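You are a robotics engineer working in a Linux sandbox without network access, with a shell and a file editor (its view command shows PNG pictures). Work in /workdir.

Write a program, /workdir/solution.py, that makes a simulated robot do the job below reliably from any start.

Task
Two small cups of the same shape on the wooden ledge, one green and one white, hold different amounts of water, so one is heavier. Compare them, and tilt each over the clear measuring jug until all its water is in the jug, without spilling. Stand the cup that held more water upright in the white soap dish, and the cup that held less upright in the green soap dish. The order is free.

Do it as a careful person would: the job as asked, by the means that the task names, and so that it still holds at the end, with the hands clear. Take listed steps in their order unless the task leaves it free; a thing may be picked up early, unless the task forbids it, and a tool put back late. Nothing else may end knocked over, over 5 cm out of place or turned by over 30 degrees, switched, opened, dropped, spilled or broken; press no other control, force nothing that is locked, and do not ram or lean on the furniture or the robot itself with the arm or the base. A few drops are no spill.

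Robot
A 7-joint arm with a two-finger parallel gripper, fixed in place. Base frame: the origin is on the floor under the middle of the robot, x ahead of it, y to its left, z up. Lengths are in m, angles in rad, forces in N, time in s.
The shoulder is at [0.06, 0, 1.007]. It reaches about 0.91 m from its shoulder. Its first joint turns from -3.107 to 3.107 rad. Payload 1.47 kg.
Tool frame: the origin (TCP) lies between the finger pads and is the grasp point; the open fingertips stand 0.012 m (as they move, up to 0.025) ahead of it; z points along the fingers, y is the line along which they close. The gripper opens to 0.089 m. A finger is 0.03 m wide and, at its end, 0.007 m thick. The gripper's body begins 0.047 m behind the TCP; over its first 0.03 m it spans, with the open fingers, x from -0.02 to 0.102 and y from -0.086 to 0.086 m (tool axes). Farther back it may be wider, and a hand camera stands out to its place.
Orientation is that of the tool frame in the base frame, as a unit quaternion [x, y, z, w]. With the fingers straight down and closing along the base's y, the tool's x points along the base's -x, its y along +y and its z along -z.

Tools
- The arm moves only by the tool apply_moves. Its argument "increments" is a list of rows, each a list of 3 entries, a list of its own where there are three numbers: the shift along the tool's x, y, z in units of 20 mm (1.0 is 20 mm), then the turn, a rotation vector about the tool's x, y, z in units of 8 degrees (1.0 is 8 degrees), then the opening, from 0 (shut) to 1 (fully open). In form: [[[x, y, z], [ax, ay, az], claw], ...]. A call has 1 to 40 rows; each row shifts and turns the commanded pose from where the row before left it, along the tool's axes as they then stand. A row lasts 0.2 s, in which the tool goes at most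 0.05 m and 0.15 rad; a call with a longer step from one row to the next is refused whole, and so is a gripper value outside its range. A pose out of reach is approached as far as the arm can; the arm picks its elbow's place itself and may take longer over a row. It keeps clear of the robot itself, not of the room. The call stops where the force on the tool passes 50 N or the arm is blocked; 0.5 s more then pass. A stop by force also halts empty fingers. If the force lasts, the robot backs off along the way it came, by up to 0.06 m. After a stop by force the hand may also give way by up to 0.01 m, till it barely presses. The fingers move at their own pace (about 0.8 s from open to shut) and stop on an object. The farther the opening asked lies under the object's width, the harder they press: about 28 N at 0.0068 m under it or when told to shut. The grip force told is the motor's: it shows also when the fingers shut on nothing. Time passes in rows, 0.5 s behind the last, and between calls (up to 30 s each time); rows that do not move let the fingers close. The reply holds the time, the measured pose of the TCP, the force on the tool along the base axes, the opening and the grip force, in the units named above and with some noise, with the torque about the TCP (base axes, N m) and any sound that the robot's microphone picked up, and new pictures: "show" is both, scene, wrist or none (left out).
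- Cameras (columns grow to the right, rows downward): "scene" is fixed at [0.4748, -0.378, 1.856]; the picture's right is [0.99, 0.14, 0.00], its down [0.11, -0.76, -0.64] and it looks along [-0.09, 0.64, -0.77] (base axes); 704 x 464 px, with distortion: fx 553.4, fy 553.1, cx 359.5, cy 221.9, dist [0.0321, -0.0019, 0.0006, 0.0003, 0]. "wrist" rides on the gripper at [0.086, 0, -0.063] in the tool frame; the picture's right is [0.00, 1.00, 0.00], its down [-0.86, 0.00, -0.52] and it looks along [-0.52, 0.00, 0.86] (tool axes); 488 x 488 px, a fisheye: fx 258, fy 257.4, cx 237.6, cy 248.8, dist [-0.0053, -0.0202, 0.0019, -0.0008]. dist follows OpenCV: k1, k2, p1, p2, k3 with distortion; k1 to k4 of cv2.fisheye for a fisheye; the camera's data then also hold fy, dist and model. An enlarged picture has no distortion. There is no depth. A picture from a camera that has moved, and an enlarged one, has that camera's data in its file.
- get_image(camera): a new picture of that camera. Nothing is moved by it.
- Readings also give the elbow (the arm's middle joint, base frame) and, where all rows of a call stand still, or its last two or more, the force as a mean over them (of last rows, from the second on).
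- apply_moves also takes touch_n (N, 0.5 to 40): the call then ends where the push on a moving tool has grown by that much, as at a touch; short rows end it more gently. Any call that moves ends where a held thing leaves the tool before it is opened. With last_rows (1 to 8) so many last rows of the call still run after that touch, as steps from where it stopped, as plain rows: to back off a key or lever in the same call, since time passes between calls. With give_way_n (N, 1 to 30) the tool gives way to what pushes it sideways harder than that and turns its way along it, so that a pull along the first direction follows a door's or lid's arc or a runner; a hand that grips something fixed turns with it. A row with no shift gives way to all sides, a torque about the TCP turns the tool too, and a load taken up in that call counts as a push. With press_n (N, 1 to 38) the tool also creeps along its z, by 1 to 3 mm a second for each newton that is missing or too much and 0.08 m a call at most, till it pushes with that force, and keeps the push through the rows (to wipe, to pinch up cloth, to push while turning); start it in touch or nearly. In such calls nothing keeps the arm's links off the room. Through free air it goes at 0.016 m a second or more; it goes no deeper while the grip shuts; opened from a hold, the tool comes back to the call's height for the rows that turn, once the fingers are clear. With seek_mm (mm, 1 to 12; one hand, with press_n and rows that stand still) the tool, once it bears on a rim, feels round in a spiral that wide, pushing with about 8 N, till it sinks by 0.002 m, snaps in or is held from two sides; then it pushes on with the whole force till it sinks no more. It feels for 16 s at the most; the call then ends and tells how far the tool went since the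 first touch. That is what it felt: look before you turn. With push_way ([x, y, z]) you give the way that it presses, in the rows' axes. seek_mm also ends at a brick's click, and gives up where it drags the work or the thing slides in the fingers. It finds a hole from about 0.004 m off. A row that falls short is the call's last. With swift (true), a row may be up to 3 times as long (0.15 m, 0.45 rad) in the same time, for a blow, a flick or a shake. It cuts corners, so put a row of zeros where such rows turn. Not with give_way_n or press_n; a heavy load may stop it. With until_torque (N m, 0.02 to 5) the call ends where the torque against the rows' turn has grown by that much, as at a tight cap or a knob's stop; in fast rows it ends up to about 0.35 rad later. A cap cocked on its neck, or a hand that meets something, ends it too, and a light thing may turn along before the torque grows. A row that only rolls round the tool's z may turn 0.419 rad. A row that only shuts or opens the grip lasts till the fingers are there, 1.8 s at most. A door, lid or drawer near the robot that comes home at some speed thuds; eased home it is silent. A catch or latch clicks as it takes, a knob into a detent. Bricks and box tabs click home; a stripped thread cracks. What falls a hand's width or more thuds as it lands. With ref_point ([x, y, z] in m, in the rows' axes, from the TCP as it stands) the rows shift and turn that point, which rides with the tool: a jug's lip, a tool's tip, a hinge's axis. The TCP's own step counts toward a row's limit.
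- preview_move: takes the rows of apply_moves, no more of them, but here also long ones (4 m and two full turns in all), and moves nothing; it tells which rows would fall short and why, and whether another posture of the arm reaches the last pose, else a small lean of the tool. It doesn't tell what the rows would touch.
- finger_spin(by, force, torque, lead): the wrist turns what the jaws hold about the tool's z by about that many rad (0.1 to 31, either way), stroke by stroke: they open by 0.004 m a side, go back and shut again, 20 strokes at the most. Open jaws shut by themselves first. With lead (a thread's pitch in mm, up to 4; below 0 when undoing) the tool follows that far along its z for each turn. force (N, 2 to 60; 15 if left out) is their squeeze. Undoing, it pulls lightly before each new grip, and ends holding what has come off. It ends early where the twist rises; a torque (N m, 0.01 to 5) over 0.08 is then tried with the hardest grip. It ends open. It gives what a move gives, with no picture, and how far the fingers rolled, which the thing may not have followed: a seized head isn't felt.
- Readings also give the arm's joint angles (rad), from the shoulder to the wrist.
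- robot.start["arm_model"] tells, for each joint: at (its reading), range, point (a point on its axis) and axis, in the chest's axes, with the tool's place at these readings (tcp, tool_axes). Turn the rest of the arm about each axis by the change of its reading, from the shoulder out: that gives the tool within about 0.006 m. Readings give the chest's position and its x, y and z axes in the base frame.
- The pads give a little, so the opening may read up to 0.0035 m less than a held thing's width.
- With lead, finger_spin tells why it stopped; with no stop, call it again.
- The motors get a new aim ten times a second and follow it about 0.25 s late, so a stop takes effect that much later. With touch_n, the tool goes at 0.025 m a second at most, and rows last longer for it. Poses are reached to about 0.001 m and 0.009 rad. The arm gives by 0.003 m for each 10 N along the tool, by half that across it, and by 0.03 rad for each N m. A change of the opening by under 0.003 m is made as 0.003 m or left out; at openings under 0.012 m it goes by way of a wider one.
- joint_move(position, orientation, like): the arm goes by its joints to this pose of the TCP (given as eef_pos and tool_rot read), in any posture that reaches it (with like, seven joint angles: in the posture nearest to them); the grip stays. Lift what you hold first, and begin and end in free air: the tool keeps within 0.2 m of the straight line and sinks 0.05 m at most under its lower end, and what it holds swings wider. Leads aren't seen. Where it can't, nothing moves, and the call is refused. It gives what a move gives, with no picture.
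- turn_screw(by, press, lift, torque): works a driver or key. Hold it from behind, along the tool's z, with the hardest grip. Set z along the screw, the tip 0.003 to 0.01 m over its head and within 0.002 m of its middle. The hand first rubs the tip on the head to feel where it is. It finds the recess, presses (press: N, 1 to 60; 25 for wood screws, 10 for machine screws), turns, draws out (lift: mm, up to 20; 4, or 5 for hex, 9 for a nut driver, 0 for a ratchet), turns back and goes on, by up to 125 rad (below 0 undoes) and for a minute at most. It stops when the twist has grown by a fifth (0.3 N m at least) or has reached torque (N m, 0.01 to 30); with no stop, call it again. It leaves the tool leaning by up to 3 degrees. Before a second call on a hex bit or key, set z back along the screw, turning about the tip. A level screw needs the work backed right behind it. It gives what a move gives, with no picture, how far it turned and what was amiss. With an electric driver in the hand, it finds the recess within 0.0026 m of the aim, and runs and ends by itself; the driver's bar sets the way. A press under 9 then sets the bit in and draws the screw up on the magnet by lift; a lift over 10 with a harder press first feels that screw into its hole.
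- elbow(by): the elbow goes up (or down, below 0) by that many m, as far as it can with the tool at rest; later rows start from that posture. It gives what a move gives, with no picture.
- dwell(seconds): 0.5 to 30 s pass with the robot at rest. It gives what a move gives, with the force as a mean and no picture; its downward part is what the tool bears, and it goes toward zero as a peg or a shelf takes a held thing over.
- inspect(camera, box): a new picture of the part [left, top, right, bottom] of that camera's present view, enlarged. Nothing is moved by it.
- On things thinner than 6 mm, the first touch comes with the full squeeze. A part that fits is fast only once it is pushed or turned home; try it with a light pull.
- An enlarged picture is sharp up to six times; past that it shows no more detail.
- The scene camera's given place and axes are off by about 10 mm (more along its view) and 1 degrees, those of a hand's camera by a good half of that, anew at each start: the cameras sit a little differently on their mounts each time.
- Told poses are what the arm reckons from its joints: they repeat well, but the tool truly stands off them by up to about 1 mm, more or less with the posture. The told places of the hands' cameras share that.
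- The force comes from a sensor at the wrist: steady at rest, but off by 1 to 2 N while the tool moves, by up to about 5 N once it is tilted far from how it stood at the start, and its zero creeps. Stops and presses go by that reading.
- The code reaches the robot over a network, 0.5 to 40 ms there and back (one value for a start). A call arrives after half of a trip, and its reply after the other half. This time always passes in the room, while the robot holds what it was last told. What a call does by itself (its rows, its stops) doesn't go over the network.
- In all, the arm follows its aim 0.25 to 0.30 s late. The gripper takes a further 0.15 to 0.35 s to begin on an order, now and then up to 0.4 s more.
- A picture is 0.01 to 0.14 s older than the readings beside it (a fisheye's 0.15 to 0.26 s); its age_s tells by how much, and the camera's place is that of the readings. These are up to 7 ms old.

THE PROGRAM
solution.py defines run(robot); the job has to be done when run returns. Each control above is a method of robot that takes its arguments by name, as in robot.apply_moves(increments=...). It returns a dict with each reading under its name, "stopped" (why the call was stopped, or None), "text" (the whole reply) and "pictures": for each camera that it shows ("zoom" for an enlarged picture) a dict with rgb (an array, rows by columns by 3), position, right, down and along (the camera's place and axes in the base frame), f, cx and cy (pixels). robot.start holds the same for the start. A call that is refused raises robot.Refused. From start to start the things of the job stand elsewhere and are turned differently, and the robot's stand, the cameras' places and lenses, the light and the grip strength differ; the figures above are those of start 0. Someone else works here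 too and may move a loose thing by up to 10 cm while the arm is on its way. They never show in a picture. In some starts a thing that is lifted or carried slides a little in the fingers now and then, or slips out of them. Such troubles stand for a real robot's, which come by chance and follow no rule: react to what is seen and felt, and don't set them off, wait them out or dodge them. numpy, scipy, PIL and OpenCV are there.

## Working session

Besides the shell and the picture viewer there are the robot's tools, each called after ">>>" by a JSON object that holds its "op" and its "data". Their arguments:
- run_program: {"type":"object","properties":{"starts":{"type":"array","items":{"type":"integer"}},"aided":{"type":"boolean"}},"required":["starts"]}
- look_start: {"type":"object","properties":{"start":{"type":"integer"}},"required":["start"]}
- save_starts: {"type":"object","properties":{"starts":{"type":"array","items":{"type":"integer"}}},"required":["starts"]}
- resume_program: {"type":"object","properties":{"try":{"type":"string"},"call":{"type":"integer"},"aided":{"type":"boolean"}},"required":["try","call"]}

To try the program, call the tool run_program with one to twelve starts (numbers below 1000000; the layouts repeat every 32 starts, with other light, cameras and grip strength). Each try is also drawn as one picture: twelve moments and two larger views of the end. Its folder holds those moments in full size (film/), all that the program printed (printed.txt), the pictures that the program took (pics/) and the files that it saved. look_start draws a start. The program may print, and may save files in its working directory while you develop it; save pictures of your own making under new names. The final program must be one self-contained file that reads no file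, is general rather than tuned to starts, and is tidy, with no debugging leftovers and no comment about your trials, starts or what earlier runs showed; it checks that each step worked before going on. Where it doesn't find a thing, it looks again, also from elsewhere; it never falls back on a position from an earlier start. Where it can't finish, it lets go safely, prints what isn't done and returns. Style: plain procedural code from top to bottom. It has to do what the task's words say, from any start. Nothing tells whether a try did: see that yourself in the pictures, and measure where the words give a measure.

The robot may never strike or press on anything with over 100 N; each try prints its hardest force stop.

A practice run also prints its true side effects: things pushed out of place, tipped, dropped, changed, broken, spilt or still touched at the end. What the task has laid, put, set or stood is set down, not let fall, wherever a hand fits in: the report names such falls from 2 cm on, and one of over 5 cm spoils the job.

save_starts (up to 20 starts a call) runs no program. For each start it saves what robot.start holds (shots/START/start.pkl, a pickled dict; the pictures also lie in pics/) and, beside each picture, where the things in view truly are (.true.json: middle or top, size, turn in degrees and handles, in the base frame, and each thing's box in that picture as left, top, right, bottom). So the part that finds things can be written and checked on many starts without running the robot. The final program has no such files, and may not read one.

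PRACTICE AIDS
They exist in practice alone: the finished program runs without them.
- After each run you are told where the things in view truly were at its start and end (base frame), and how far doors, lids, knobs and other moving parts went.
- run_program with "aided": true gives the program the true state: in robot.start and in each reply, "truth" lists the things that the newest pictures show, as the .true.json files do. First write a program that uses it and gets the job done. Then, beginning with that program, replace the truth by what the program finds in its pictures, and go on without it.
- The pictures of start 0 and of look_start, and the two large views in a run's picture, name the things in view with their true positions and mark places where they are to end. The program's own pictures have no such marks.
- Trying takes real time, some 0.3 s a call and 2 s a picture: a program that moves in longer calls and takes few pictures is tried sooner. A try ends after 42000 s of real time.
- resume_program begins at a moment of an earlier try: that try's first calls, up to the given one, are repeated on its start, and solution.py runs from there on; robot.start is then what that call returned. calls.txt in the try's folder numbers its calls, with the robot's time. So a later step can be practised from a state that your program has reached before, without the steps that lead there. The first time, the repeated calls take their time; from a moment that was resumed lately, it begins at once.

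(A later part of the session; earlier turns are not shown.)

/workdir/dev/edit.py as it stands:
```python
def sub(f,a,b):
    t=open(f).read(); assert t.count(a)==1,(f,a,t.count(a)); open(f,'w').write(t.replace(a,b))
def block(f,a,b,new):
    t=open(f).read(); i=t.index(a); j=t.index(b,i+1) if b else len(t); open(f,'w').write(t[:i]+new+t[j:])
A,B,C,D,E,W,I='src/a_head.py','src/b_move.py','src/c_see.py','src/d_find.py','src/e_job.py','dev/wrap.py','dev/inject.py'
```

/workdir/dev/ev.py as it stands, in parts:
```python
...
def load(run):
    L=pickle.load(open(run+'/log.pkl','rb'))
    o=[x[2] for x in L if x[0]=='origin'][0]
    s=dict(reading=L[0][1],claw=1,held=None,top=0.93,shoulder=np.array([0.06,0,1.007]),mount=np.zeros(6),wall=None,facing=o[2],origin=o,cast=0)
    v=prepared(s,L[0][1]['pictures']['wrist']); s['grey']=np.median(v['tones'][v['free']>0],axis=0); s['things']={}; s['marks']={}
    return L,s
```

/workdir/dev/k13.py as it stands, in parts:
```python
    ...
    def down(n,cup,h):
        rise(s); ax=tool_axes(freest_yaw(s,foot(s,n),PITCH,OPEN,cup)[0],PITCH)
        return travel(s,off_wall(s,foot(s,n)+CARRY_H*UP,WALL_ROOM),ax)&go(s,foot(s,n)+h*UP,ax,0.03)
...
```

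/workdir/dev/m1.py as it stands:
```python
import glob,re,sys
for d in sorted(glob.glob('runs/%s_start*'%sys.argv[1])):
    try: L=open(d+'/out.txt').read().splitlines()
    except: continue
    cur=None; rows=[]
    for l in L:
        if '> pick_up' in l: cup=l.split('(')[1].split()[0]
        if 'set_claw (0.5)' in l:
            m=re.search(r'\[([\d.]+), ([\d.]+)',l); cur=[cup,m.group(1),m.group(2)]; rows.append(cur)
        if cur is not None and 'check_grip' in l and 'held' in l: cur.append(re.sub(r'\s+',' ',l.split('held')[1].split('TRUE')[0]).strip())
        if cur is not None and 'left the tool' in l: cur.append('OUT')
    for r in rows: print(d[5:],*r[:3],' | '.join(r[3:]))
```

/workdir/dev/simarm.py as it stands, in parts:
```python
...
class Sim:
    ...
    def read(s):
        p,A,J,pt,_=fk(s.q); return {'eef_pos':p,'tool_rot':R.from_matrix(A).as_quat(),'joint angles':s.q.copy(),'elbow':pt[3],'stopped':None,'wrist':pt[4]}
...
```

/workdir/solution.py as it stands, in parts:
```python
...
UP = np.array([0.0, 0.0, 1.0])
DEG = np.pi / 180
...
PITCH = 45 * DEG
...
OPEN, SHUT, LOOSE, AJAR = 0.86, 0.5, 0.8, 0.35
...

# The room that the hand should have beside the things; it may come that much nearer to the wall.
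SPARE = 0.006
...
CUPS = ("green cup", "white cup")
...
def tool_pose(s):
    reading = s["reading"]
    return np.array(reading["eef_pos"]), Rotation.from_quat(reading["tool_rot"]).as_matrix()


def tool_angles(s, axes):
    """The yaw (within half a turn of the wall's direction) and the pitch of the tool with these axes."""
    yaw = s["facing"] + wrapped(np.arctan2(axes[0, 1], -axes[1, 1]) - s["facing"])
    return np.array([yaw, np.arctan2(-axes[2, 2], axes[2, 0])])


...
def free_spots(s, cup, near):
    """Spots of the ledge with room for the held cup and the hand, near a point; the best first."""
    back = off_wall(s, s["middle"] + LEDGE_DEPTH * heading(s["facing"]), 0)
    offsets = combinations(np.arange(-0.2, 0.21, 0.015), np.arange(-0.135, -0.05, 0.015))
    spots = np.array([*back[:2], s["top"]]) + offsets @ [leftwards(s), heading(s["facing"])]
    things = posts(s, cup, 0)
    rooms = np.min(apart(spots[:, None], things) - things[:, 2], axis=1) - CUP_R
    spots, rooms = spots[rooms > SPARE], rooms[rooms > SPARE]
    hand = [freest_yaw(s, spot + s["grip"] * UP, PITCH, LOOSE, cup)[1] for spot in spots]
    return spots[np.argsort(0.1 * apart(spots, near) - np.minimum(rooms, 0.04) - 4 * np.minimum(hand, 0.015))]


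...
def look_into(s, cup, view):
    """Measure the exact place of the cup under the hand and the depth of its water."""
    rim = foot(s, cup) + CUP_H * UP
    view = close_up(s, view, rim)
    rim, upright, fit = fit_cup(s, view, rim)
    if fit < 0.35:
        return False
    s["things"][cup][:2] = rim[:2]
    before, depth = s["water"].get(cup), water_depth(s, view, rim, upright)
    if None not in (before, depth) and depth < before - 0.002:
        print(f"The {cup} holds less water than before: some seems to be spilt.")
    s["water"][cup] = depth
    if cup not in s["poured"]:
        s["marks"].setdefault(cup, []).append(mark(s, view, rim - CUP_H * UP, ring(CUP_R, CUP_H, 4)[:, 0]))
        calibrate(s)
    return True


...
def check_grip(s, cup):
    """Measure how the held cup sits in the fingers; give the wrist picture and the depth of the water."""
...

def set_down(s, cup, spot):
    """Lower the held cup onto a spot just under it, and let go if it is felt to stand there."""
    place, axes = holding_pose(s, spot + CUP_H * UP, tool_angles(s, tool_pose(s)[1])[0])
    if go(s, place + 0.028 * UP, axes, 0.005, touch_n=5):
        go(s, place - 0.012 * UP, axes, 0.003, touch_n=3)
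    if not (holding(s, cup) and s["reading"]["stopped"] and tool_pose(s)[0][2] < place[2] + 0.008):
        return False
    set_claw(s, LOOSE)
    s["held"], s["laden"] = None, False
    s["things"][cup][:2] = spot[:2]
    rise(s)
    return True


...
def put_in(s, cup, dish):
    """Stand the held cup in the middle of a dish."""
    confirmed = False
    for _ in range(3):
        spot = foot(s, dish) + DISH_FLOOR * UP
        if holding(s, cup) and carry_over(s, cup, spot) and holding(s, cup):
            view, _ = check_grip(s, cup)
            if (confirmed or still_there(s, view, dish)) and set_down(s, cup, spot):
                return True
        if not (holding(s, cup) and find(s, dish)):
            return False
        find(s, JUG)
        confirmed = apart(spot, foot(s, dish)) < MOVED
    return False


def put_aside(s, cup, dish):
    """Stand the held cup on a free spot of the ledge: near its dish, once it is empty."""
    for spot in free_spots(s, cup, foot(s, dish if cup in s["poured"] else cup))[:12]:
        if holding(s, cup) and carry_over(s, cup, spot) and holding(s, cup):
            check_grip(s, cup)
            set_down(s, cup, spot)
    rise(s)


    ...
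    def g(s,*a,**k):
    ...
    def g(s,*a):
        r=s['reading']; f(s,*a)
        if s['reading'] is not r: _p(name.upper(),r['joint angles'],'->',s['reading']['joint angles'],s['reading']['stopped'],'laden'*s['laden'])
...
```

```bash
cd /workdir && cat src/*.py > solution.py && python3 - <<'EOF'
import ast,re,builtins
t=open('solution.py').read(); m=ast.parse(t)
print(len(t.splitlines()),'lines; longest',max(map(len,t.splitlines())))
loads={n.id for n in ast.walk(m) if isinstance(n,ast.Name) and isinstance(n.ctx,ast.Load)}
top=set()
for n in m.body:
    if isinstance(n,ast.FunctionDef): top.add(n.name)
    elif isinstance(n,ast.Assign): top|={x.id for x in ast.walk(n) if isinstance(x,ast.Name) and isinstance(x.ctx,ast.Store)}
    elif isinstance(n,(ast.Import,ast.ImportFrom)): top|={a.asname or a.name for a in n.names}
print('unused top',top-loads)
for f in m.body:
    if isinstance(f,ast.FunctionDef):
        st={x.id for x in ast.walk(f) if isinstance(x,ast.Name) and isinstance(x.ctx,ast.Store)}|{a.arg for a in ast.walk(f) if isinstance(a,ast.arg)}|{g.name for g in ast.walk(f) if isinstance(g,ast.FunctionDef) and g is not f}
        ld={x.id for x in ast.walk(f) if isinstance(x,ast.Name) and isinstance(x.ctx,ast.Load)}
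        if st-ld-{'_'}: print(f.name,'unused',st-ld-{'_'})
        if ld-st-top-set(dir(builtins)): print(f.name,'undefined',ld-st-top-set(dir(builtins)))
keys=set(re.findall(r's\["(\w+)"\]',t)); print(sorted(keys))
print([l for l in t.splitlines() if re.search(r'open\(|pickle|truth|\btr(y|ial)\b|debug|TODO',l)])
print(re.findall(r'\n\n\n\n|[^\n]\n\n?def ',t)[:5], repr(t[-120:]))
EOF
sed -n '/^def serve/,$p' solution.py
```

```text
1042 lines; longest 118
unused top {'run'}
['claw', 'facing', 'grey', 'grip', 'held', 'laden', 'marks', 'middle', 'mount', 'poured', 'reading', 'robot', 'shoulder', 'slid', 'tall', 'things', 'top', 'wall', 'water']
['    try:']
['y\n\ndef ', 'g\n\ndef ', 'r\n\ndef ', 's\n\ndef ', 's\n\ndef '] 'ls[cup]}.")\n        else:\n            print(f"Not done: the {cup} is emptied, but does not stand in the {goals[cup]}.")\n'
def serve(s, cup, dish):
    """Empty a cup into the jug, then take it by its top and stand it in a dish; what fails is begun anew."""
    for _ in range(10):
        if s["held"] is not None:
            return False
        if pick_up(s, cup):
            if cup in s["poured"]:
                put_in(s, cup, dish)
            else:
                pour(s, cup)
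        if holding(s, cup):
            put_aside(s, cup, dish)
        if holding(s, cup):
            print(f"There is no safe place to let go of the {cup}.")
            return False
        if not find(s, cup):
            return False
        if cup in s["poured"] and stands_in(s, cup, dish):
            return True
    return False


def run(robot):
    start = robot.start
    s = dict(
        robot=robot,
        reading=start,      # the robot's latest reply
        claw=OPEN,          # the opening that is asked for
        shoulder=np.add(start["chest position"], start["arm_model"]["point"][0]),
        mount=np.zeros(6),  # how the wrist camera sits off its told place (shift, turn)
        marks={},           # where pictures showed each thing that has not moved since
        grey=None,          # the tones of something colourless
        top=LEDGE_H,        # the height of the ledge
        facing=0.0,         # the direction in which the wall lies
        wall=None,          # the wall's distance in that direction
        middle=None,        # the middle of the row of things
        things={},          # x, y and yaw of each thing of the job
        tall=[],            # cylinders round other tall things
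        slid=np.zeros(3),   # how far the hand has slid the jug
        grip=HIGH_GRIP,     # the grip that is chosen for the cup under the hand or in it
        held=None,          # the middle of the held cup's rim (tool's frame) and the pitch that has it upright
        laden=False,        # whether water is being carried
        water={},           # the depth of water in each cup
        poured=set())       # the cups that are emptied
    if not survey(s):
        print("Nothing is done: the cups, the dishes and the jug were not all found.")
        return
    order = compare(s)
    if order is None:
        rise(s)
        print("Nothing is done: the water in the cups could not be compared.")
        return
    goals = dict(zip(order, ("green dish", "white dish")))
    for cup in CUPS[::-1]:
        serve(s, cup, goals[cup])
    if s["held"] is None and np.linalg.norm(s["slid"]) > 0.043:
        slide_jug(s, s["slid"] * [1, 1, 0] * (0.02 / np.linalg.norm(s["slid"]) - 1))
    if np.linalg.norm(s["slid"]) > 0.05:
        print("Not done: the jug was slid aside and is not back in its place.")
    for cup in CUPS:
        if cup not in s["poured"]:
            print(f"Not done: the {cup} is neither emptied into the jug nor in the {goals[cup]}.")
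        elif find(s, cup) and (stands_in(s, cup, goals[cup]) or serve(s, cup, goals[cup])):
            print(f"The {cup} is emptied into the jug and stands in the {goals[cup]}.")
        else:
            print(f"Not done: the {cup} is emptied, but does not stand in the {goals[cup]}.")
```

>>> {"op": "run_program", "data": {"starts": [20,21,22,23,24,25,26,27,28,29,30,31]}}

```text
start 20: the program ran to its end; ended at 440 s after 209 calls; force stops 0; side effects: none; picture: runs/040_start20/film.png
truly, at the start (base frame, m): candle cup middle [0.619, 0.213, 0.956], turned -17.0 degrees; measuring jug middle [0.492, 0.3, 1.002], turned 135.0 degrees; soap dish middle [0.648, 0.079, 0.941], turned 126.0 degrees; candle cup middle [0.43, 0.44, 0.956], turned 86.0 degrees; soap dish middle [0.32, 0.495, 0.941], turned 128.0 degrees
truly, at the end (base frame, m): candle cup middle [0.647, 0.079, 0.96], turned -61.0 degrees; measuring jug middle [0.496, 0.306, 1.002], turned 139.0 degrees; soap dish middle [0.648, 0.079, 0.941], turned 126.0 degrees; candle cup middle [0.319, 0.494, 0.96], turned 139.0 degrees; soap dish middle [0.32, 0.495, 0.941], turned 128.0 degrees; toilet roll middle [0.162, 0.555, 1.172], turned -25.0 degrees; toilet roll middle [0.165, 0.582, 1.075], turned 25.0 degrees; air freshener can middle [0.254, 0.629, 1.075], turned 105.0 degrees; toilet roll middle [0.152, 0.588, 0.978], turned -15.0 degrees; tall pillar candle middle [0.172, 0.702, 1.025], turned 45.0 degrees
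green cup: 23 mm of water, white cup: 15 mm of water
The green cup is emptied into the jug and stands in the white dish.
The white cup is emptied into the jug and stands in the green dish.

start 21: the program ran to its end; ended at 375 s after 171 calls; force stops 0; side effects: none; picture: runs/040_start21/film.png
truly, at the start (base frame, m): candle cup middle [0.609, 0.201, 0.956], turned -116.0 degrees; measuring jug middle [0.463, 0.278, 1.002], turned 147.0 degrees; soap dish middle [0.668, 0.109, 0.941], turned 45.0 degrees; candle cup middle [0.364, 0.385, 0.956], turned 45.0 degrees; soap dish middle [0.33, 0.49, 0.941], turned -117.0 degrees
truly, at the end (base frame, m): candle cup middle [0.668, 0.111, 0.96], turned 175.0 degrees; measuring jug middle [0.463, 0.278, 1.002], turned 147.0 degrees; soap dish middle [0.668, 0.109, 0.941], turned 45.0 degrees; candle cup middle [0.33, 0.489, 0.96], turned 125.0 degrees; soap dish middle [0.33, 0.49, 0.941], turned -117.0 degrees; toilet roll middle [0.151, 0.566, 1.172], turned -25.0 degrees; air freshener can middle [0.243, 0.639, 1.075], turned 105.0 degrees; toilet roll middle [0.154, 0.593, 1.075], turned 25.0 degrees; toilet roll middle [0.142, 0.598, 0.978], turned -15.0 degrees; tall pillar candle middle [0.161, 0.713, 1.025], turned 45.0 degrees
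green cup: 26 mm of water, white cup: 15 mm of water
The green cup is emptied into the jug and stands in the white dish.
The white cup is emptied into the jug and stands in the green dish.

start 22: the program ran to its end; ended at 403 s after 185 calls; force stops 0; side effects: none; picture: runs/040_start22/film.png
truly, at the start (base frame, m): candle cup middle [0.511, 0.244, 0.956], turned -145.0 degrees; measuring jug middle [0.416, 0.324, 1.002], turned 50.0 degrees; soap dish middle [0.608, 0.099, 0.941], turned 45.0 degrees; candle cup middle [0.265, 0.37, 0.956], turned 27.0 degrees; soap dish middle [0.223, 0.51, 0.941], turned -150.0 degrees; toilet roll middle [0.091, 0.555, 1.172], turned -25.0 degrees
truly, at the end (base frame, m): candle cup middle [0.608, 0.1, 0.96], turned 156.0 degrees; measuring jug middle [0.386, 0.324, 1.002], turned 50.0 degrees; soap dish middle [0.608, 0.099, 0.941], turned 45.0 degrees; candle cup middle [0.223, 0.509, 0.96], turned 105.0 degrees; soap dish middle [0.223, 0.51, 0.941], turned -150.0 degrees; toilet roll middle [0.091, 0.555, 1.172], turned -25.0 degrees; toilet roll middle [0.094, 0.582, 1.075], turned 25.0 degrees; air freshener can middle [0.183, 0.629, 1.075], turned 105.0 degrees; toilet roll middle [0.081, 0.588, 0.978], turned -15.0 degrees; tall pillar candle middle [0.101, 0.702, 1.025], turned 45.0 degrees; white hand towel middle [-0.128, 0.685, 1.317], its own corners [[-0.172, 0.633, 1.156], [-0.153, 0.641, 0.986], [-0.18, 0.764, 1.305], [-0.122, 0.685, 1.695]], 10% lying open
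green cup: 25 mm of water, white cup: 16 mm of water
The green cup is emptied into the jug and stands in the white dish.
The white cup is emptied into the jug and stands in the green dish.

start 23: the program ran to its end; ended at 376 s after 179 calls; force stops 0; side effects: none; picture: runs/040_start23/film.png
truly, at the start (base frame, m): candle cup middle [0.635, 0.102, 0.956], turned -133.0 degrees; measuring jug middle [0.51, 0.195, 1.002], turned 96.0 degrees; soap dish middle [0.672, 0.021, 0.941], turned 45.0 degrees; candle cup middle [0.368, 0.297, 0.956], turned 45.0 degrees; soap dish middle [0.322, 0.397, 0.941], turned 135.0 degrees
truly, at the end (base frame, m): candle cup middle [0.67, 0.021, 0.96], turned 137.0 degrees; measuring jug middle [0.51, 0.195, 1.002], turned 96.0 degrees; soap dish middle [0.672, 0.021, 0.941], turned 45.0 degrees; candle cup middle [0.32, 0.395, 0.96], turned 25.0 degrees; soap dish middle [0.322, 0.397, 0.941], turned 135.0 degrees; toilet roll middle [0.155, 0.477, 1.172], turned -25.0 degrees; toilet roll middle [0.158, 0.504, 1.075], turned 25.0 degrees; air freshener can middle [0.247, 0.551, 1.075], turned 105.0 degrees; toilet roll middle [0.145, 0.51, 0.978], turned -15.0 degrees; tall pillar candle middle [0.165, 0.624, 1.025], turned 45.0 degrees
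green cup: 27 mm of water, white cup: 16 mm of water
The green cup is emptied into the jug and stands in the white dish.
The white cup is emptied into the jug and stands in the green dish.

start 24: the program ran to its end; ended at 465 s after 218 calls; force stops 0; side effects: none; picture: runs/040_start24/film.png
truly, at the start (base frame, m): candle cup middle [0.666, 0.204, 0.956], turned -175.0 degrees; measuring jug middle [0.519, 0.273, 1.002], turned 135.0 degrees; soap dish middle [0.653, 0.039, 0.941], turned 138.0 degrees; candle cup middle [0.436, 0.383, 0.956], turned 148.0 degrees; soap dish middle [0.341, 0.488, 0.941], turned 97.0 degrees
truly, at the end (base frame, m): candle cup middle [0.654, 0.041, 0.96], turned 134.0 degrees; measuring jug middle [0.519, 0.273, 1.002], turned 135.0 degrees; soap dish middle [0.653, 0.039, 0.941], turned 138.0 degrees; candle cup middle [0.34, 0.488, 0.96], turned -109.0 degrees; soap dish middle [0.341, 0.488, 0.941], turned 97.0 degrees; toilet roll middle [0.189, 0.528, 1.172], turned -25.0 degrees; air freshener can middle [0.281, 0.602, 1.075], turned 105.0 degrees; toilet roll middle [0.192, 0.555, 1.075], turned 25.0 degrees; toilet roll middle [0.179, 0.561, 0.978], turned -15.0 degrees; tall pillar candle middle [0.199, 0.675, 1.025], turned 45.0 degrees
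green cup: 27 mm of water, white cup: 15 mm of water
The green cup is emptied into the jug and stands in the white dish.
The white cup is emptied into the jug and stands in the green dish.

start 25: the program ran to its end; ended at 407 s after 181 calls; force stops 0; side effects: none; picture: runs/040_start25/film.png
truly, at the start (base frame, m): candle cup middle [0.65, 0.216, 0.956], turned 61.0 degrees; measuring jug middle [0.501, 0.311, 1.002], turned 70.0 degrees; soap dish middle [0.702, 0.128, 0.941], turned -145.0 degrees; candle cup middle [0.375, 0.375, 0.956], turned 45.0 degrees; soap dish middle [0.322, 0.496, 0.941], turned 18.0 degrees; toilet roll middle [0.162, 0.555, 1.172], turned -25.0 degrees; toilet roll middle [0.165, 0.582, 1.075], turned 25.0 degrees; white hand towel middle [-0.057, 0.685, 1.317], its own corners [[-0.102, 0.633, 1.156], [-0.083, 0.641, 0.986], [-0.11, 0.764, 1.305], [-0.052, 0.685, 1.695]], 10% lying open; air freshener can middle [0.254, 0.629, 1.075], turned 105.0 degrees
truly, at the end (base frame, m): candle cup middle [0.701, 0.128, 0.96], turned 41.0 degrees; measuring jug middle [0.501, 0.311, 1.002], turned 70.0 degrees; soap dish middle [0.702, 0.128, 0.941], turned -145.0 degrees; candle cup middle [0.321, 0.496, 0.96], turned 92.0 degrees; soap dish middle [0.322, 0.496, 0.941], turned 18.0 degrees; toilet roll middle [0.162, 0.555, 1.172], turned -25.0 degrees; air freshener can middle [0.254, 0.629, 1.075], turned 105.0 degrees; toilet roll middle [0.165, 0.582, 1.075], turned 25.0 degrees; toilet roll middle [0.152, 0.588, 0.978], turned -15.0 degrees; tall pillar candle middle [0.172, 0.702, 1.025], turned 45.0 degrees
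green cup: 27 mm of water, white cup: 16 mm of water
The green cup is emptied into the jug and stands in the white dish.
The white cup is emptied into the jug and stands in the green dish.

start 26: the program ran to its end; ended at 624 s after 269 calls; force stops 0; side effects: candle cup is still touched; picture: runs/040_start26/film.png
truly, at the start (base frame, m): candle cup middle [0.61, 0.153, 0.956], turned -131.0 degrees; measuring jug middle [0.492, 0.232, 1.002], turned -140.0 degrees; soap dish middle [0.626, 0.036, 0.941], turned -129.0 degrees; candle cup middle [0.39, 0.399, 0.956], turned -31.0 degrees; soap dish middle [0.304, 0.328, 0.941], turned 150.0 degrees
truly, at the end (base frame, m): candle cup middle [0.251, 0.262, 1.307], turned -92.0 degrees; measuring jug middle [0.492, 0.232, 1.002], turned -139.0 degrees; soap dish middle [0.626, 0.036, 0.941], turned -129.0 degrees; candle cup middle [0.305, 0.327, 0.96], turned -12.0 degrees; soap dish middle [0.304, 0.328, 0.941], turned 150.0 degrees; toilet roll middle [0.127, 0.52, 1.172], turned -25.0 degrees; toilet roll middle [0.13, 0.547, 1.075], turned 25.0 degrees; air freshener can middle [0.219, 0.593, 1.075], turned 105.0 degrees; toilet roll middle [0.117, 0.552, 0.978], turned -15.0 degrees
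green cup: 24 mm of water, white cup: 16 mm of water
There is no safe place to let go of the green cup.
The green cup was not found.
Not done: the green cup is emptied, but does not stand in the white dish.
The white cup was not found.
Not done: the white cup is emptied, but does not stand in the green dish.

start 27: the program ran to its end; ended at 406 s after 190 calls; force stops 0; side effects: none; picture: runs/040_start27/film.png
truly, at the start (base frame, m): candle cup middle [0.497, 0.176, 0.956], turned 94.0 degrees; measuring jug middle [0.421, 0.3, 1.002], turned 135.0 degrees; soap dish middle [0.571, 0.078, 0.941], turned 55.0 degrees; candle cup middle [0.32, 0.421, 0.956], turned -54.0 degrees; soap dish middle [0.224, 0.497, 0.941], turned 1.0 degrees
truly, at the end (base frame, m): candle cup middle [0.571, 0.079, 0.96], turned 32.0 degrees; measuring jug middle [0.421, 0.3, 1.002], turned 135.0 degrees; soap dish middle [0.571, 0.078, 0.941], turned 55.0 degrees; candle cup middle [0.225, 0.495, 0.96], turned -8.0 degrees; soap dish middle [0.224, 0.497, 0.941], turned 1.0 degrees; toilet roll middle [0.091, 0.555, 1.172], turned -25.0 degrees; toilet roll middle [0.094, 0.582, 1.075], turned 25.0 degrees; air freshener can middle [0.183, 0.629, 1.075], turned 105.0 degrees; toilet roll middle [0.081, 0.588, 0.978], turned -15.0 degrees; tall pillar candle middle [0.101, 0.702, 1.025], turned 45.0 degrees
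green cup: 24 mm of water, white cup: 14 mm of water
The green cup is emptied into the jug and stands in the white dish.
The white cup is emptied into the jug and stands in the green dish.

start 28: the program ran to its end; ended at 373 s after 173 calls; force stops 0; side effects: none; picture: runs/040_start28/film.png
truly, at the start (base frame, m): candle cup middle [0.57, 0.123, 0.956], turned -173.0 degrees; measuring jug middle [0.448, 0.203, 1.002], turned 135.0 degrees; soap dish middle [0.601, -0.033, 0.941], turned 122.0 degrees; candle cup middle [0.344, 0.294, 0.956], turned 126.0 degrees; soap dish middle [0.284, 0.399, 0.941], turned 1.0 degrees; toilet roll middle [0.118, 0.457, 1.172], turned -25.0 degrees; toilet roll middle [0.121, 0.484, 1.075], turned 25.0 degrees; air freshener can middle [0.21, 0.531, 1.075], turned 105.0 degrees
truly, at the end (base frame, m): candle cup middle [0.602, -0.03, 0.96], turned 111.0 degrees; measuring jug middle [0.448, 0.203, 1.002], turned 135.0 degrees; soap dish middle [0.601, -0.033, 0.941], turned 122.0 degrees; candle cup middle [0.285, 0.397, 0.96], turned -163.0 degrees; soap dish middle [0.284, 0.399, 0.941], turned 1.0 degrees; toilet roll middle [0.118, 0.457, 1.172], turned -25.0 degrees; air freshener can middle [0.21, 0.531, 1.075], turned 105.0 degrees; toilet roll middle [0.121, 0.484, 1.075], turned 25.0 degrees; toilet roll middle [0.108, 0.49, 0.978], turned -15.0 degrees; tall pillar candle middle [0.128, 0.605, 1.025], turned 45.0 degrees
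green cup: 27 mm of water, white cup: 13 mm of water
The green cup is emptied into the jug and stands in the white dish.
The white cup is emptied into the jug and stands in the green dish.

start 29: the program ran to its end; ended at 374 s after 168 calls; force stops 0; side effects: none; picture: runs/040_start29/film.png
truly, at the start (base frame, m): candle cup middle [0.577, -0.358, 0.956], turned 160.0 degrees; measuring jug middle [0.478, -0.226, 1.002], turned 10.0 degrees; soap dish middle [0.459, -0.402, 0.941], turned -23.0 degrees; candle cup middle [0.565, -0.099, 0.956], turned 174.0 degrees; soap dish middle [0.557, 0.059, 0.941], turned 112.0 degrees; toilet roll middle [0.457, 0.228, 1.172], turned -70.0 degrees; toilet roll middle [0.478, 0.245, 1.075], turned -20.0 degrees; white hand towel middle [0.394, 0.475, 1.317], its own corners [[0.325, 0.469, 1.156], [0.344, 0.461, 0.986], [0.413, 0.568, 1.305], [0.398, 0.471, 1.695]], 10% lying open; air freshener can middle [0.574, 0.215, 1.075], turned 60.0 degrees; toilet roll middle [0.473, 0.258, 0.978], turned -60.0 degrees
truly, at the end (base frame, m): candle cup middle [0.459, -0.402, 0.96], turned 144.0 degrees; measuring jug middle [0.478, -0.226, 1.002], turned 10.0 degrees; soap dish middle [0.459, -0.402, 0.941], turned -23.0 degrees; candle cup middle [0.556, 0.058, 0.96], turned -168.0 degrees; soap dish middle [0.557, 0.059, 0.941], turned 112.0 degrees; toilet roll middle [0.457, 0.228, 1.172], turned -70.0 degrees; air freshener can middle [0.574, 0.215, 1.075], turned 60.0 degrees; toilet roll middle [0.478, 0.245, 1.075], turned -20.0 degrees; toilet roll middle [0.473, 0.258, 0.978], turned -60.0 degrees; tall pillar candle middle [0.568, 0.325, 1.025], turned 0.0 degrees
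green cup: 26 mm of water, white cup: 16 mm of water
The green cup is emptied into the jug and stands in the white dish.
The white cup is emptied into the jug and stands in the green dish.

start 30: the program ran to its end; ended at 451 s after 206 calls; force stops 0; side effects: none; picture: runs/040_start30/film.png
truly, at the start (base frame, m): candle cup middle [0.48, 0.098, 0.956], turned -137.0 degrees; measuring jug middle [0.416, 0.201, 1.002], turned 43.0 degrees; soap dish middle [0.578, 0.029, 0.941], turned 28.0 degrees; candle cup middle [0.298, 0.356, 0.956], turned 176.0 degrees; soap dish middle [0.22, 0.453, 0.941], turned 54.0 degrees; toilet roll middle [0.082, 0.494, 1.172], turned -25.0 degrees; toilet roll middle [0.085, 0.52, 1.075], turned 25.0 degrees; air freshener can middle [0.174, 0.567, 1.075], turned 105.0 degrees
truly, at the end (base frame, m): candle cup middle [0.578, 0.031, 0.96], turned 113.0 degrees; measuring jug middle [0.416, 0.201, 1.002], turned 43.0 degrees; soap dish middle [0.578, 0.029, 0.941], turned 28.0 degrees; candle cup middle [0.22, 0.453, 0.96], turned -162.0 degrees; soap dish middle [0.22, 0.453, 0.941], turned 54.0 degrees; toilet roll middle [0.082, 0.494, 1.172], turned -25.0 degrees; toilet roll middle [0.085, 0.52, 1.075], turned 25.0 degrees; air freshener can middle [0.174, 0.567, 1.075], turned 105.0 degrees; toilet roll middle [0.072, 0.526, 0.978], turned -15.0 degrees; tall pillar candle middle [0.092, 0.641, 1.025], turned 45.0 degrees
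green cup: 23 mm of water, white cup: 14 mm of water
The green cup is emptied into the jug and stands in the white dish.
The white cup is emptied into the jug and stands in the green dish.

start 31: the program ran to its end; ended at 398 s after 182 calls; force stops 0; side effects: none; picture: runs/040_start31/film.png
truly, at the start (base frame, m): candle cup middle [0.566, 0.175, 0.956], turned 132.0 degrees; measuring jug middle [0.463, 0.257, 1.002], turned 63.0 degrees; soap dish middle [0.662, 0.095, 0.941], turned -127.0 degrees; candle cup middle [0.374, 0.382, 0.956], turned -139.0 degrees; soap dish middle [0.206, 0.448, 0.941], turned 43.0 degrees; toilet roll middle [0.127, 0.52, 1.172], turned -25.0 degrees; toilet roll middle [0.13, 0.547, 1.075], turned 25.0 degrees; air freshener can middle [0.219, 0.593, 1.075], turned 105.0 degrees
truly, at the end (base frame, m): candle cup middle [0.661, 0.095, 0.96], turned 74.0 degrees; measuring jug middle [0.463, 0.257, 1.002], turned 63.0 degrees; soap dish middle [0.662, 0.095, 0.941], turned -127.0 degrees; candle cup middle [0.206, 0.449, 0.96], turned -10.0 degrees; soap dish middle [0.206, 0.448, 0.941], turned 43.0 degrees; toilet roll middle [0.127, 0.52, 1.172], turned -25.0 degrees; toilet roll middle [0.13, 0.547, 1.075], turned 25.0 degrees; air freshener can middle [0.219, 0.593, 1.075], turned 105.0 degrees; toilet roll middle [0.117, 0.552, 0.978], turned -15.0 degrees; tall pillar candle middle [0.137, 0.667, 1.025], turned 45.0 degrees
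green cup: 28 mm of water, white cup: 16 mm of water
The green cup is emptied into the jug and stands in the white dish.
The white cup is emptied into the jug and stands in the green dish.
```

View /workdir/runs/040_start26/film.png

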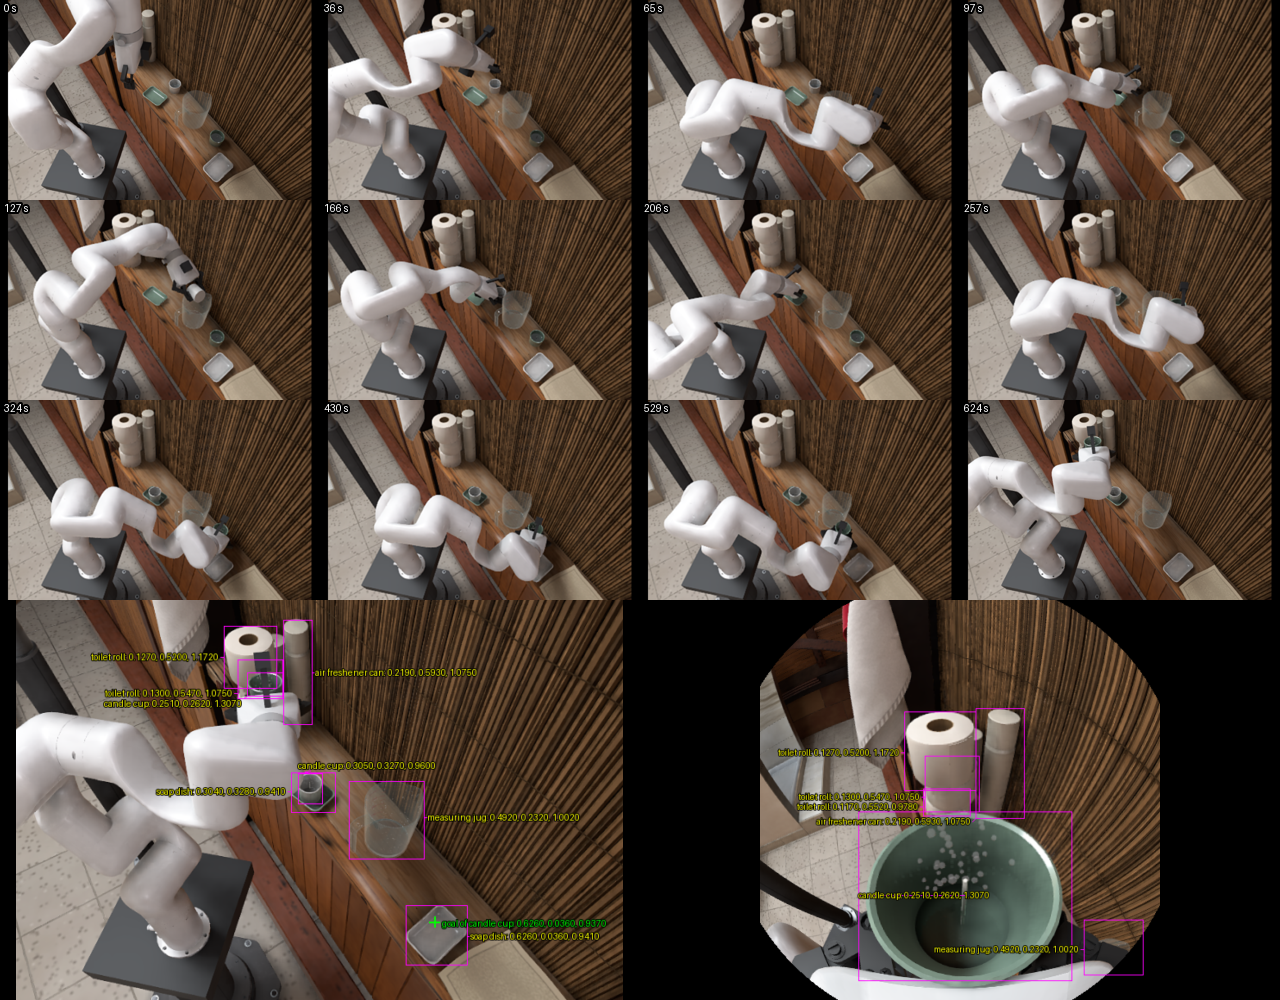

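```bash
cd /workdir && cp solution.py final_v40.py; ls runs/040_start26 runs/040_start26/film | tr '\n' ' '; ls runs/040_start26/pics | grep -v json | tr '\n' ' ' | sed 's/_wrist.png/w/g; s/_zoom.png/z/g' | cut -c1-1500; echo; awk 'NR>=115{printf "%s:%s%s ",$1,$2,substr($4,1,1)}' runs/040_start26/calls.txt
```

```text
runs/040_start26: calls.txt film film.png pics printed.txt solution.py  runs/040_start26/film: 00_0s.png 01_36s.png 02_65s.png 03_97s.png 04_127s.png 05_166s.png 06_206s.png 07_257s.png 08_324s.png 09_430s.png 10_529s.png 11_624s.png 000_scene.png 000w 004w 007w 012w 019w 023w 026w 030w 033w 034z 042w 045w 046z 050w 055w 056z 063w 065z 070w 071z 082w 083z 091w 093w 095w 098w 099z 102w 107w 108z 111w 112z 121w 122w 131w 133w 134z 138w 142w 143z 148w 149z 154w 155z 162w 164z 173w 174z 182w 183z 191w 192z 200w 201z 209w 210z 218w 219z 227w 228z 236w 238z 245w 246z 254w 255z 264w 265z 277w 279w 283w 286w 290w 298w 300w 305w 309w 314w 

115:252.2i 116:256.9a 117:258.8a 118:260.8a 119:261.6a 120:261.6i 121:264.6a 122:271.4a 123:275.7a 124:276.5a 125:276.6i 126:286.3a 127:288.6a 128:291.0a 129:293.4a 130:300.8a 131:301.5a 132:301.6i 133:304.8a 134:307.2a 135:309.8a 136:313.2a 137:314.7a 138:316.3a 139:323.7a 140:324.4a 141:324.5i 142:327.3a 143:329.7a 144:332.2a 145:335.6a 146:337.2a 147:344.5a 148:345.3a 149:345.4i 150:348.2a 151:350.6a 152:353.1a 153:356.5a 154:358.1a 155:365.4a 156:366.2a 157:366.3i 158:369.2a 159:371.6a 160:374.1a 161:377.5a 162:378.9a 163:386.2a 164:387.0a 165:387.1i 166:390.5a 167:393.0a 168:395.5a 169:398.8a 170:400.4a 171:407.8a 172:408.5a 173:408.6i 174:412.8a 175:415.0a 176:417.6a 177:420.9a 178:422.1a 179:429.7a 180:430.4a 181:430.5i 182:434.5a 183:436.7a 184:439.2a 185:442.5a 186:444.7a 187:452.3a 188:453.1a 189:453.1i 190:456.8a 191:459.0a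 192:461.6a 193:464.9a 194:466.7a 195:468.5a 196:476.1a 197:476.9a 198:476.9i 199:480.4a 200:482.7a 201:485.2a 202:488.5a 203:490.7a 204:498.3a 205:499.0a 206:499.1i 207:502.2a 208:504.4a 209:506.9a 210:510.3a 211:512.7a 212:520.3a 213:521.0a 214:521.1i 215:524.4a 216:526.5a 217:529.0a 218:532.4a 219:534.7a 220:536.8a 221:544.4a 222:545.2a 223:545.3i 224:548.5a 225:550.7a 226:553.0a 227:556.4a 228:558.5a 229:560.4e 230:561.9a 231:563.5e 232:565.0a 233:566.0e 234:566.8a 235:568.7a 236:569.4a 237:571.3a 238:572.3e 239:574.1a 240:574.9a 241:577.1a 242:579.3a 243:580.0a 244:582.1a 245:584.0a 246:586.0a 247:586.8a 248:589.4a 249:592.0a 250:593.3e 251:595.9a 252:597.9e 253:600.5a 254:601.3a 255:603.1a 256:603.9a 257:605.7a 258:606.6e 259:608.4a 260:609.4e 261:610.2a 262:612.4a 263:614.5a 264:616.0e 265:616.8a 266:618.8a 267:620.8a 268:622.7a 269:623.5a 
```

```bash
cd /workdir && cat src/*.py dev/wrap.py > solution.py; python3 - <<'EOF'
import cv2,numpy as np
d='runs/040_start26/pics/'
ims=[cv2.resize(cv2.imread(d+'%s_wrist.png'%n),(330,330)) for n in('142','148','154','162')]
cv2.imwrite('/tmp/a.png',np.hstack(ims))
EOF
```

```text
(no output)
```

View /tmp/a.png

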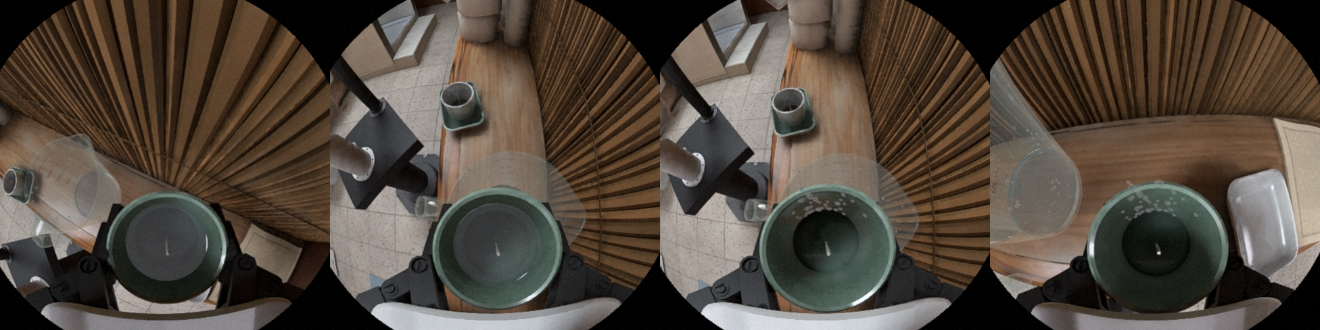

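>>> {"op": "run_program", "data": {"starts": [26,20]}}

```text
start 26: the program ran to its end; ended at 409 s after 193 calls; force stops 0; side effects: none; picture: runs/041_start26/film.png
truly, at the start (base frame, m): candle cup middle [0.61, 0.153, 0.956], turned -131.0 degrees; measuring jug middle [0.492, 0.232, 1.002], turned -140.0 degrees; soap dish middle [0.626, 0.036, 0.941], turned -129.0 degrees; candle cup middle [0.39, 0.399, 0.956], turned -31.0 degrees; soap dish middle [0.304, 0.328, 0.941], turned 150.0 degrees
truly, at the end (base frame, m): candle cup middle [0.626, 0.038, 0.96], turned 100.0 degrees; measuring jug middle [0.492, 0.232, 1.002], turned -140.0 degrees; soap dish middle [0.626, 0.036, 0.941], turned -129.0 degrees; candle cup middle [0.304, 0.328, 0.96], turned -16.0 degrees; soap dish middle [0.304, 0.328, 0.941], turned 150.0 degrees; toilet roll middle [0.127, 0.52, 1.172], turned -25.0 degrees; toilet roll middle [0.13, 0.547, 1.075], turned 25.0 degrees; air freshener can middle [0.219, 0.593, 1.075], turned 105.0 degrees; toilet roll middle [0.117, 0.552, 0.978], turned -15.0 degrees
green cup: 24 mm of water, white cup: 16 mm of water
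The green cup is emptied into the jug and stands in the white dish.
The white cup is emptied into the jug and stands in the green dish.

start 20: the program ran to its end; ended at 431 s after 206 calls; force stops 0; side effects: none; picture: runs/041_start20/film.png
truly, at the start (base frame, m): candle cup middle [0.619, 0.213, 0.956], turned -17.0 degrees; measuring jug middle [0.492, 0.3, 1.002], turned 135.0 degrees; soap dish middle [0.648, 0.079, 0.941], turned 126.0 degrees; candle cup middle [0.43, 0.44, 0.956], turned 86.0 degrees; soap dish middle [0.32, 0.495, 0.941], turned 128.0 degrees
truly, at the end (base frame, m): candle cup middle [0.648, 0.079, 0.96], turned -59.0 degrees; measuring jug middle [0.497, 0.304, 1.002], turned 136.0 degrees; soap dish middle [0.648, 0.079, 0.941], turned 127.0 degrees; candle cup middle [0.32, 0.493, 0.96], turned 141.0 degrees; soap dish middle [0.32, 0.495, 0.941], turned 128.0 degrees; toilet roll middle [0.162, 0.555, 1.172], turned -25.0 degrees; toilet roll middle [0.165, 0.582, 1.075], turned 25.0 degrees; air freshener can middle [0.254, 0.629, 1.075], turned 105.0 degrees; toilet roll middle [0.152, 0.588, 0.978], turned -15.0 degrees; tall pillar candle middle [0.172, 0.702, 1.025], turned 45.0 degrees
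green cup: 23 mm of water, white cup: 15 mm of water
The green cup is emptied into the jug and stands in the white dish.
The white cup is emptied into the jug and stands in the green dish.
```

```bash
cd /workdir && python3 dev/m1.py 041 | cut -c1-200; cat > dev/res4.py <<'EOF'

def run(robot):
    L=pickle.load(open('/workdir/dev/s26.pkl','rb'))
    s=dict(L,robot=robot,reading=robot.start,marks={},poured=set(CUPS))
    print('pose',tool_pose(s)[0],tool_angles(s,tool_pose(s)[1])/DEG,s['top'],s['held'])
    try: test(s,'green cup')
    except Exception: traceback.print_exc()
    print(''.join(l[:190]+'\n' for l in open('out.txt').read().splitlines() if any(k in l for k in('SHORT','check_grip','fit_cup','set_claw','< pick','< pour','< set_down'))))
def test(s,cup):
    check_grip(s,cup); check_grip(s,cup)
    p,A=tool_pose(s); spot=np.array([*(p+A@s['held'][0])[:2],s['top']])
    set_down(s,cup,spot)
    print(tool_pose(s)[0], s['reading']['text'][:500])
    check_grip(s,cup)
EOF
python3 - <<'EOF'
import pickle
L=pickle.load(open('runs/041_start26/log.pkl','rb'))
c=[st for k,st,_ in L if 'put_aside' in k]
print(len(c),c[-1]['held'],c[-1]['reading']['time']); pickle.dump(c[-1],open('dev/s26.pkl','wb'))
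EOF
cat src/*.py dev/wrap.py dev/res4.py > solution.py; grep -n "SHORT\|slide_jug\|jug_gone ({}) True\|clear jug" runs/041_start20/out.txt | cut -c1-170; grep -n "freest_yaw.*0.86,green" runs/041_start20/out.txt | cut -c1-150|head -20
```

```text
041_start20 white 0.0591 27.8 [ 15.1 -0.4 -13.5] 44.3 | [ 14.8 0. -13.1] 44.5 | [ 16.4 -0.1 -12.7] 45.1 | [ 17.3 -0. -12.2] 44.6
041_start20 white 0.0559 27.7 [ 4.7 0. -4.4] 44.7 | [ 4.5 0. -4.6] 44.7
041_start20 green 0.0589 28.0 [ 15.1 0.4 -12.7] 45.4 | [ 14.9 0.5 -12.7] 45.5 | [ 16. 0.2 -11.7] 44.3 | [ 17.8 0.7 -10.3] 44.1
041_start20 green 0.0564 28.7 [ 5.3 0.6 -3. ] 45.2 | [-12.6 0.2 12.9] 45.5
041_start26 white 0.0568 22.7 [ 15.4 0.7 -13.5] 44.6 | [ 15. 0.9 -13.7] 45.1 | [ 15.4 0.7 -13.1] 44.5 | [ 16.6 0.7 -12.9] 44.3
041_start26 white 0.056 24.0 [ 2.1 1.1 -2.1] 46.0 | [ 4.2 1. -2.3] 44.9
041_start26 green 0.0548 21.2 [ 17.5 2.2 -16.5] 43.1 | [ 18.1 2. -16.5] 43.6 | [ 17.9 2.1 -16.2] 42.2 | [ 18. 2. -16.1] 42.6
041_start26 green 0.0592 24.1 [ 4.8 2.2 -4.4] 44.9 | [ 3. 2.5 -5.6] 47.6
4 (array([ 0.017899  ,  0.00214295, -0.01622958]), np.float64(0.7370233165311941)) 301.4
4:   < find (clear jug) True (clear jug)[0.502 0.289 2.356]
21:   > slide_jug ([ 0.025 -0.025 -0.   ]) t 74.8
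22:     < find (clear jug) True (clear jug)[0.502 0.29  2.356]
26:     < find (clear jug) True (clear jug)[0.53  0.269 2.426]
27:   < slide_jug  True 
49:     < still_there ({},clear jug) True ([0.529 0.269 2.471],0.6475,0.36956522)
95:     SHORT 190.5 [-0.3  0.6 11.4] stopped in row 13: the force on the tool changed by as much as was asked; the commanded po 0.0567 [-0.6, -0.7, 0.3] 
128:       SHORT 234.8 [-0.   0.2 11.1] stopped in row 13: the force on the tool changed by as much as was asked; the commanded po 0.0559 [-0.6, -0.1, -0.2] 
143:       > slide_jug ([-0.025  0.025  0.   ]) t 246.6
144:         < find (clear jug) True (clear jug)[0.53  0.269 2.426]
149:         < find (clear jug) True (clear jug)[0.507 0.295 2.384]
150:       < slide_jug  True 
170:     < still_there ({},clear jug) True ([0.508 0.294 2.374],0.7446,0.55530316)
231:     SHORT 360.9 [ 0.4  0.2 11.7] stopped in row 13: the force on the tool changed by as much as was asked; the commanded po 0.0559 [-1.1, 0.0, 0.4] 
264:       SHORT 409.0 [ 0.4  0.1 10.8] stopped in row 13: the force on the tool changed by as much as was asked; the commanded po 0.0556 [-0.5, 0.3, 0.5] 
7:   < freest_yaw ([0.32  0.494 0.977],0.7854,0.86,green cup) (1.049,0.03172) yaw 15 room 0.0317
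8:   < freest_yaw ([0.646 0.079 0.977],0.7854,0.86,green cup) (0.1768,0.08777) yaw -35 room 0.0878
9:   < freest_yaw ([0.618 0.212 0.977],0.7854,0.86,green cup) (1.311,0.01347) yaw 30 room 0.0135
10:   < freest_yaw ([0.618 0.212 0.963],0.7854,0.86,green cup) (1.224,0.01309) yaw 25 room 0.0131
140:       < freest_yaw ([0.319 0.494 0.976],0.7854,0.86,green cup) (0.7877,0.005436) yaw 0 room 0.0054
141:       < freest_yaw ([0.647 0.08  0.976],0.7854,0.86,green cup) (0.1768,0.06143) yaw -35 room 0.0614
142:       < freest_yaw ([0.619 0.213 0.976],0.7854,0.86,green cup) (1.922,-0.001662) yaw 65 room -0.0017
151:       < freest_yaw ([0.619 0.213 0.976],0.7854,0.86,green cup) (1.137,0.01101) yaw 20 room 0.0110
152:       < freest_yaw ([0.619 0.213 0.962],0.7854,0.86,green cup) (1.137,0.01201) yaw 20 room 0.0120
240:       < freest_yaw ([0.32  0.495 0.975],0.7854,0.86,green cup) (0.8749,0.005397) yaw 5 room 0.0054
241:       < freest_yaw ([0.648 0.079 0.975],0.7854,0.86,green cup) (0.1768,0.09212) yaw -35 room 0.0921
242:       < freest_yaw ([0.634 0.215 0.975],0.7854,0.86,green cup) (1.224,0.01929) yaw 25 room 0.0193
243:       < freest_yaw ([0.634 0.215 0.975],0.7854,0.86,green cup) (1.224,0.01929) yaw 25 room 0.0193
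```

>>> {"op": "resume_program", "data": {"try": "040_start26", "call": 132, "aided": true}}

```text
start 26: the program ran to its end; ended at 312 s after 8 calls; force stops 0; side effects: candle cup is still touched; picture: runs/042_start26/film.png
truly, at the start (base frame, m): candle cup middle [0.61, 0.153, 0.956], turned -131.0 degrees; measuring jug middle [0.492, 0.232, 1.002], turned -140.0 degrees; soap dish middle [0.626, 0.036, 0.941], turned -129.0 degrees; candle cup middle [0.39, 0.399, 0.956], turned -31.0 degrees; soap dish middle [0.304, 0.328, 0.941], turned 150.0 degrees
truly, at the end (base frame, m): candle cup middle [0.553, 0.121, 0.966], turned -162.0 degrees; measuring jug middle [0.492, 0.232, 1.002], turned -139.0 degrees; soap dish middle [0.626, 0.036, 0.941], turned -129.0 degrees; candle cup middle [0.305, 0.327, 0.96], turned -12.0 degrees; soap dish middle [0.304, 0.328, 0.941], turned 150.0 degrees; beige face flannel middle [0.759, -0.044, 0.933], its own corners [[0.887, -0.052, 0.933], [0.771, 0.081, 0.933], [0.636, -0.035, 0.933], [0.753, -0.168, 0.933]], 100% lying open
pose [0.552 0.121 0.993] [40.179 40.179] 0.927161839198856 (array([ 0.018,  0.002, -0.016]), np.float64(0.7370233165311941))
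[0.553 0.121 0.957] time: 310.7
eef_pos: [0.5529, 0.1213, 0.9566]
tool_rot: [0.845, 0.309, 0.408, -0.151]
contact_force: [-1.6, 0.3, 0.8]
torque: [-0.1, -0.08, -0.13]
opening: 0.0528
grip_force: 20.7
joint angles: [0.606, -0.147, -0.394, 2.447, 1.557, 0.339, -1.916]
elbow: [0.0759, -0.0142, 1.304]
joints allow a turn about the tool's z of: [4.887, -1.047]
chest position: [0.0001, -0.0, 1.007]
chest axes: [[1.0, 0.0, 0.0], [0.0, 1.0, 0.0], [0.0, 0.0, 1.0]]
stopped in row 10: the force on the tool changed by as much 
   < fit_cup ({},[0.553 0.119 1.017],True,0) ([0.554 0.12  1.025],,0.7389) 
 < check_grip (green cup) ({},-0.001) held [ 25.8   2.  -19.8] 38.3 TRUE tilt 2 pitch 40.2 [ 7.2  0.  -6.1]
   < fit_cup ({},[0.554 0.12  1.025],True,0) ([0.554 0.12  1.025],,0.7166) 
 < check_grip (green cup) ({},-0.001) held [ 25.7   2.1 -19.9] 38.3 TRUE tilt 2 pitch 40.2 [ 7.2  0.  -6.1]
   SHORT 310.7 [ 0.1 -0.4 20.9] stopped in row 10: the force on the tool changed by as much as was asked; the commanded po 0.0528 [-1.6, 0.3, 0.8] 
 < set_down  False 
   < fit_cup ({},[0.555 0.12  0.989],True,0) ([0.555 0.12  0.989],,0.7158) 
 < check_grip (green cup) ({},-0.001) held [ 25.5   2.1 -19.8] 38.3 TRUE tilt 0 pitch 38.4 [ 7.3  0.3 -5.9]
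```

```bash
cd /workdir && cat > /tmp/e.py <<'EOF'
exec(open('dev/edit.py').read())
sub(E,'''def set_down(s, cup, spot):
    """Lower the held cup onto a spot just under it, and let go if it is felt to stand there."""''','''def set_down(s, cup, spot, leeway):
    """Lower the held cup onto a spot just under it, and let go if the touch comes at most a leeway too high."""''')
sub(E,'tool_pose(s)[0][2] < place[2] + 0.008','tool_pose(s)[0][2] < place[2] + leeway')
sub(E,'and set_down(s, cup, spot):','and set_down(s, cup, spot, DISH_LEEWAY):')
sub(E,'            set_down(s, cup, spot)\n','            set_down(s, cup, spot, LEDGE_LEEWAY)\n')
sub(E,'else cup))[:12]:','else cup))[::5]:')
sub(E,'is emptied, but does not stand in the','is emptied, but is not seen to stand in the')
sub(E,'print(f"The {cup} holds less water than before: some seems to be spilt.")','print(f"Not done without spilling: the {cup} holds less water than before.")')
sub(B,'spot + s["grip"] * UP, PITCH, LOOSE, cup)[1]','spot + s["grip"] * UP, s["held"][1], LOOSE, cup)[1]')
sub(A,'''# The room that the hand should have''','''# How much too high the touch may come when a cup is set down. In a dish, more means that it is on the rim.
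# On the ledge, the fingertips touch first if the cup sits deep in the hand.
DISH_LEEWAY, LEDGE_LEEWAY = 0.008, 0.016

# The room that the hand should have''')
EOF
python3 /tmp/e.py; sed -i 's/    set_down(s,cup,spot)/    set_down(s,cup,spot,LEDGE_LEEWAY)/; s/^    print(tool_pose(s)\[0\], .*//; s/^    check_grip(s,cup)$/    print(find(s,cup) and serve(s,cup,"white dish"))/' dev/res4.py; cat src/*.py dev/wrap.py dev/res4.py > solution.py
```

```text
(no output)
```

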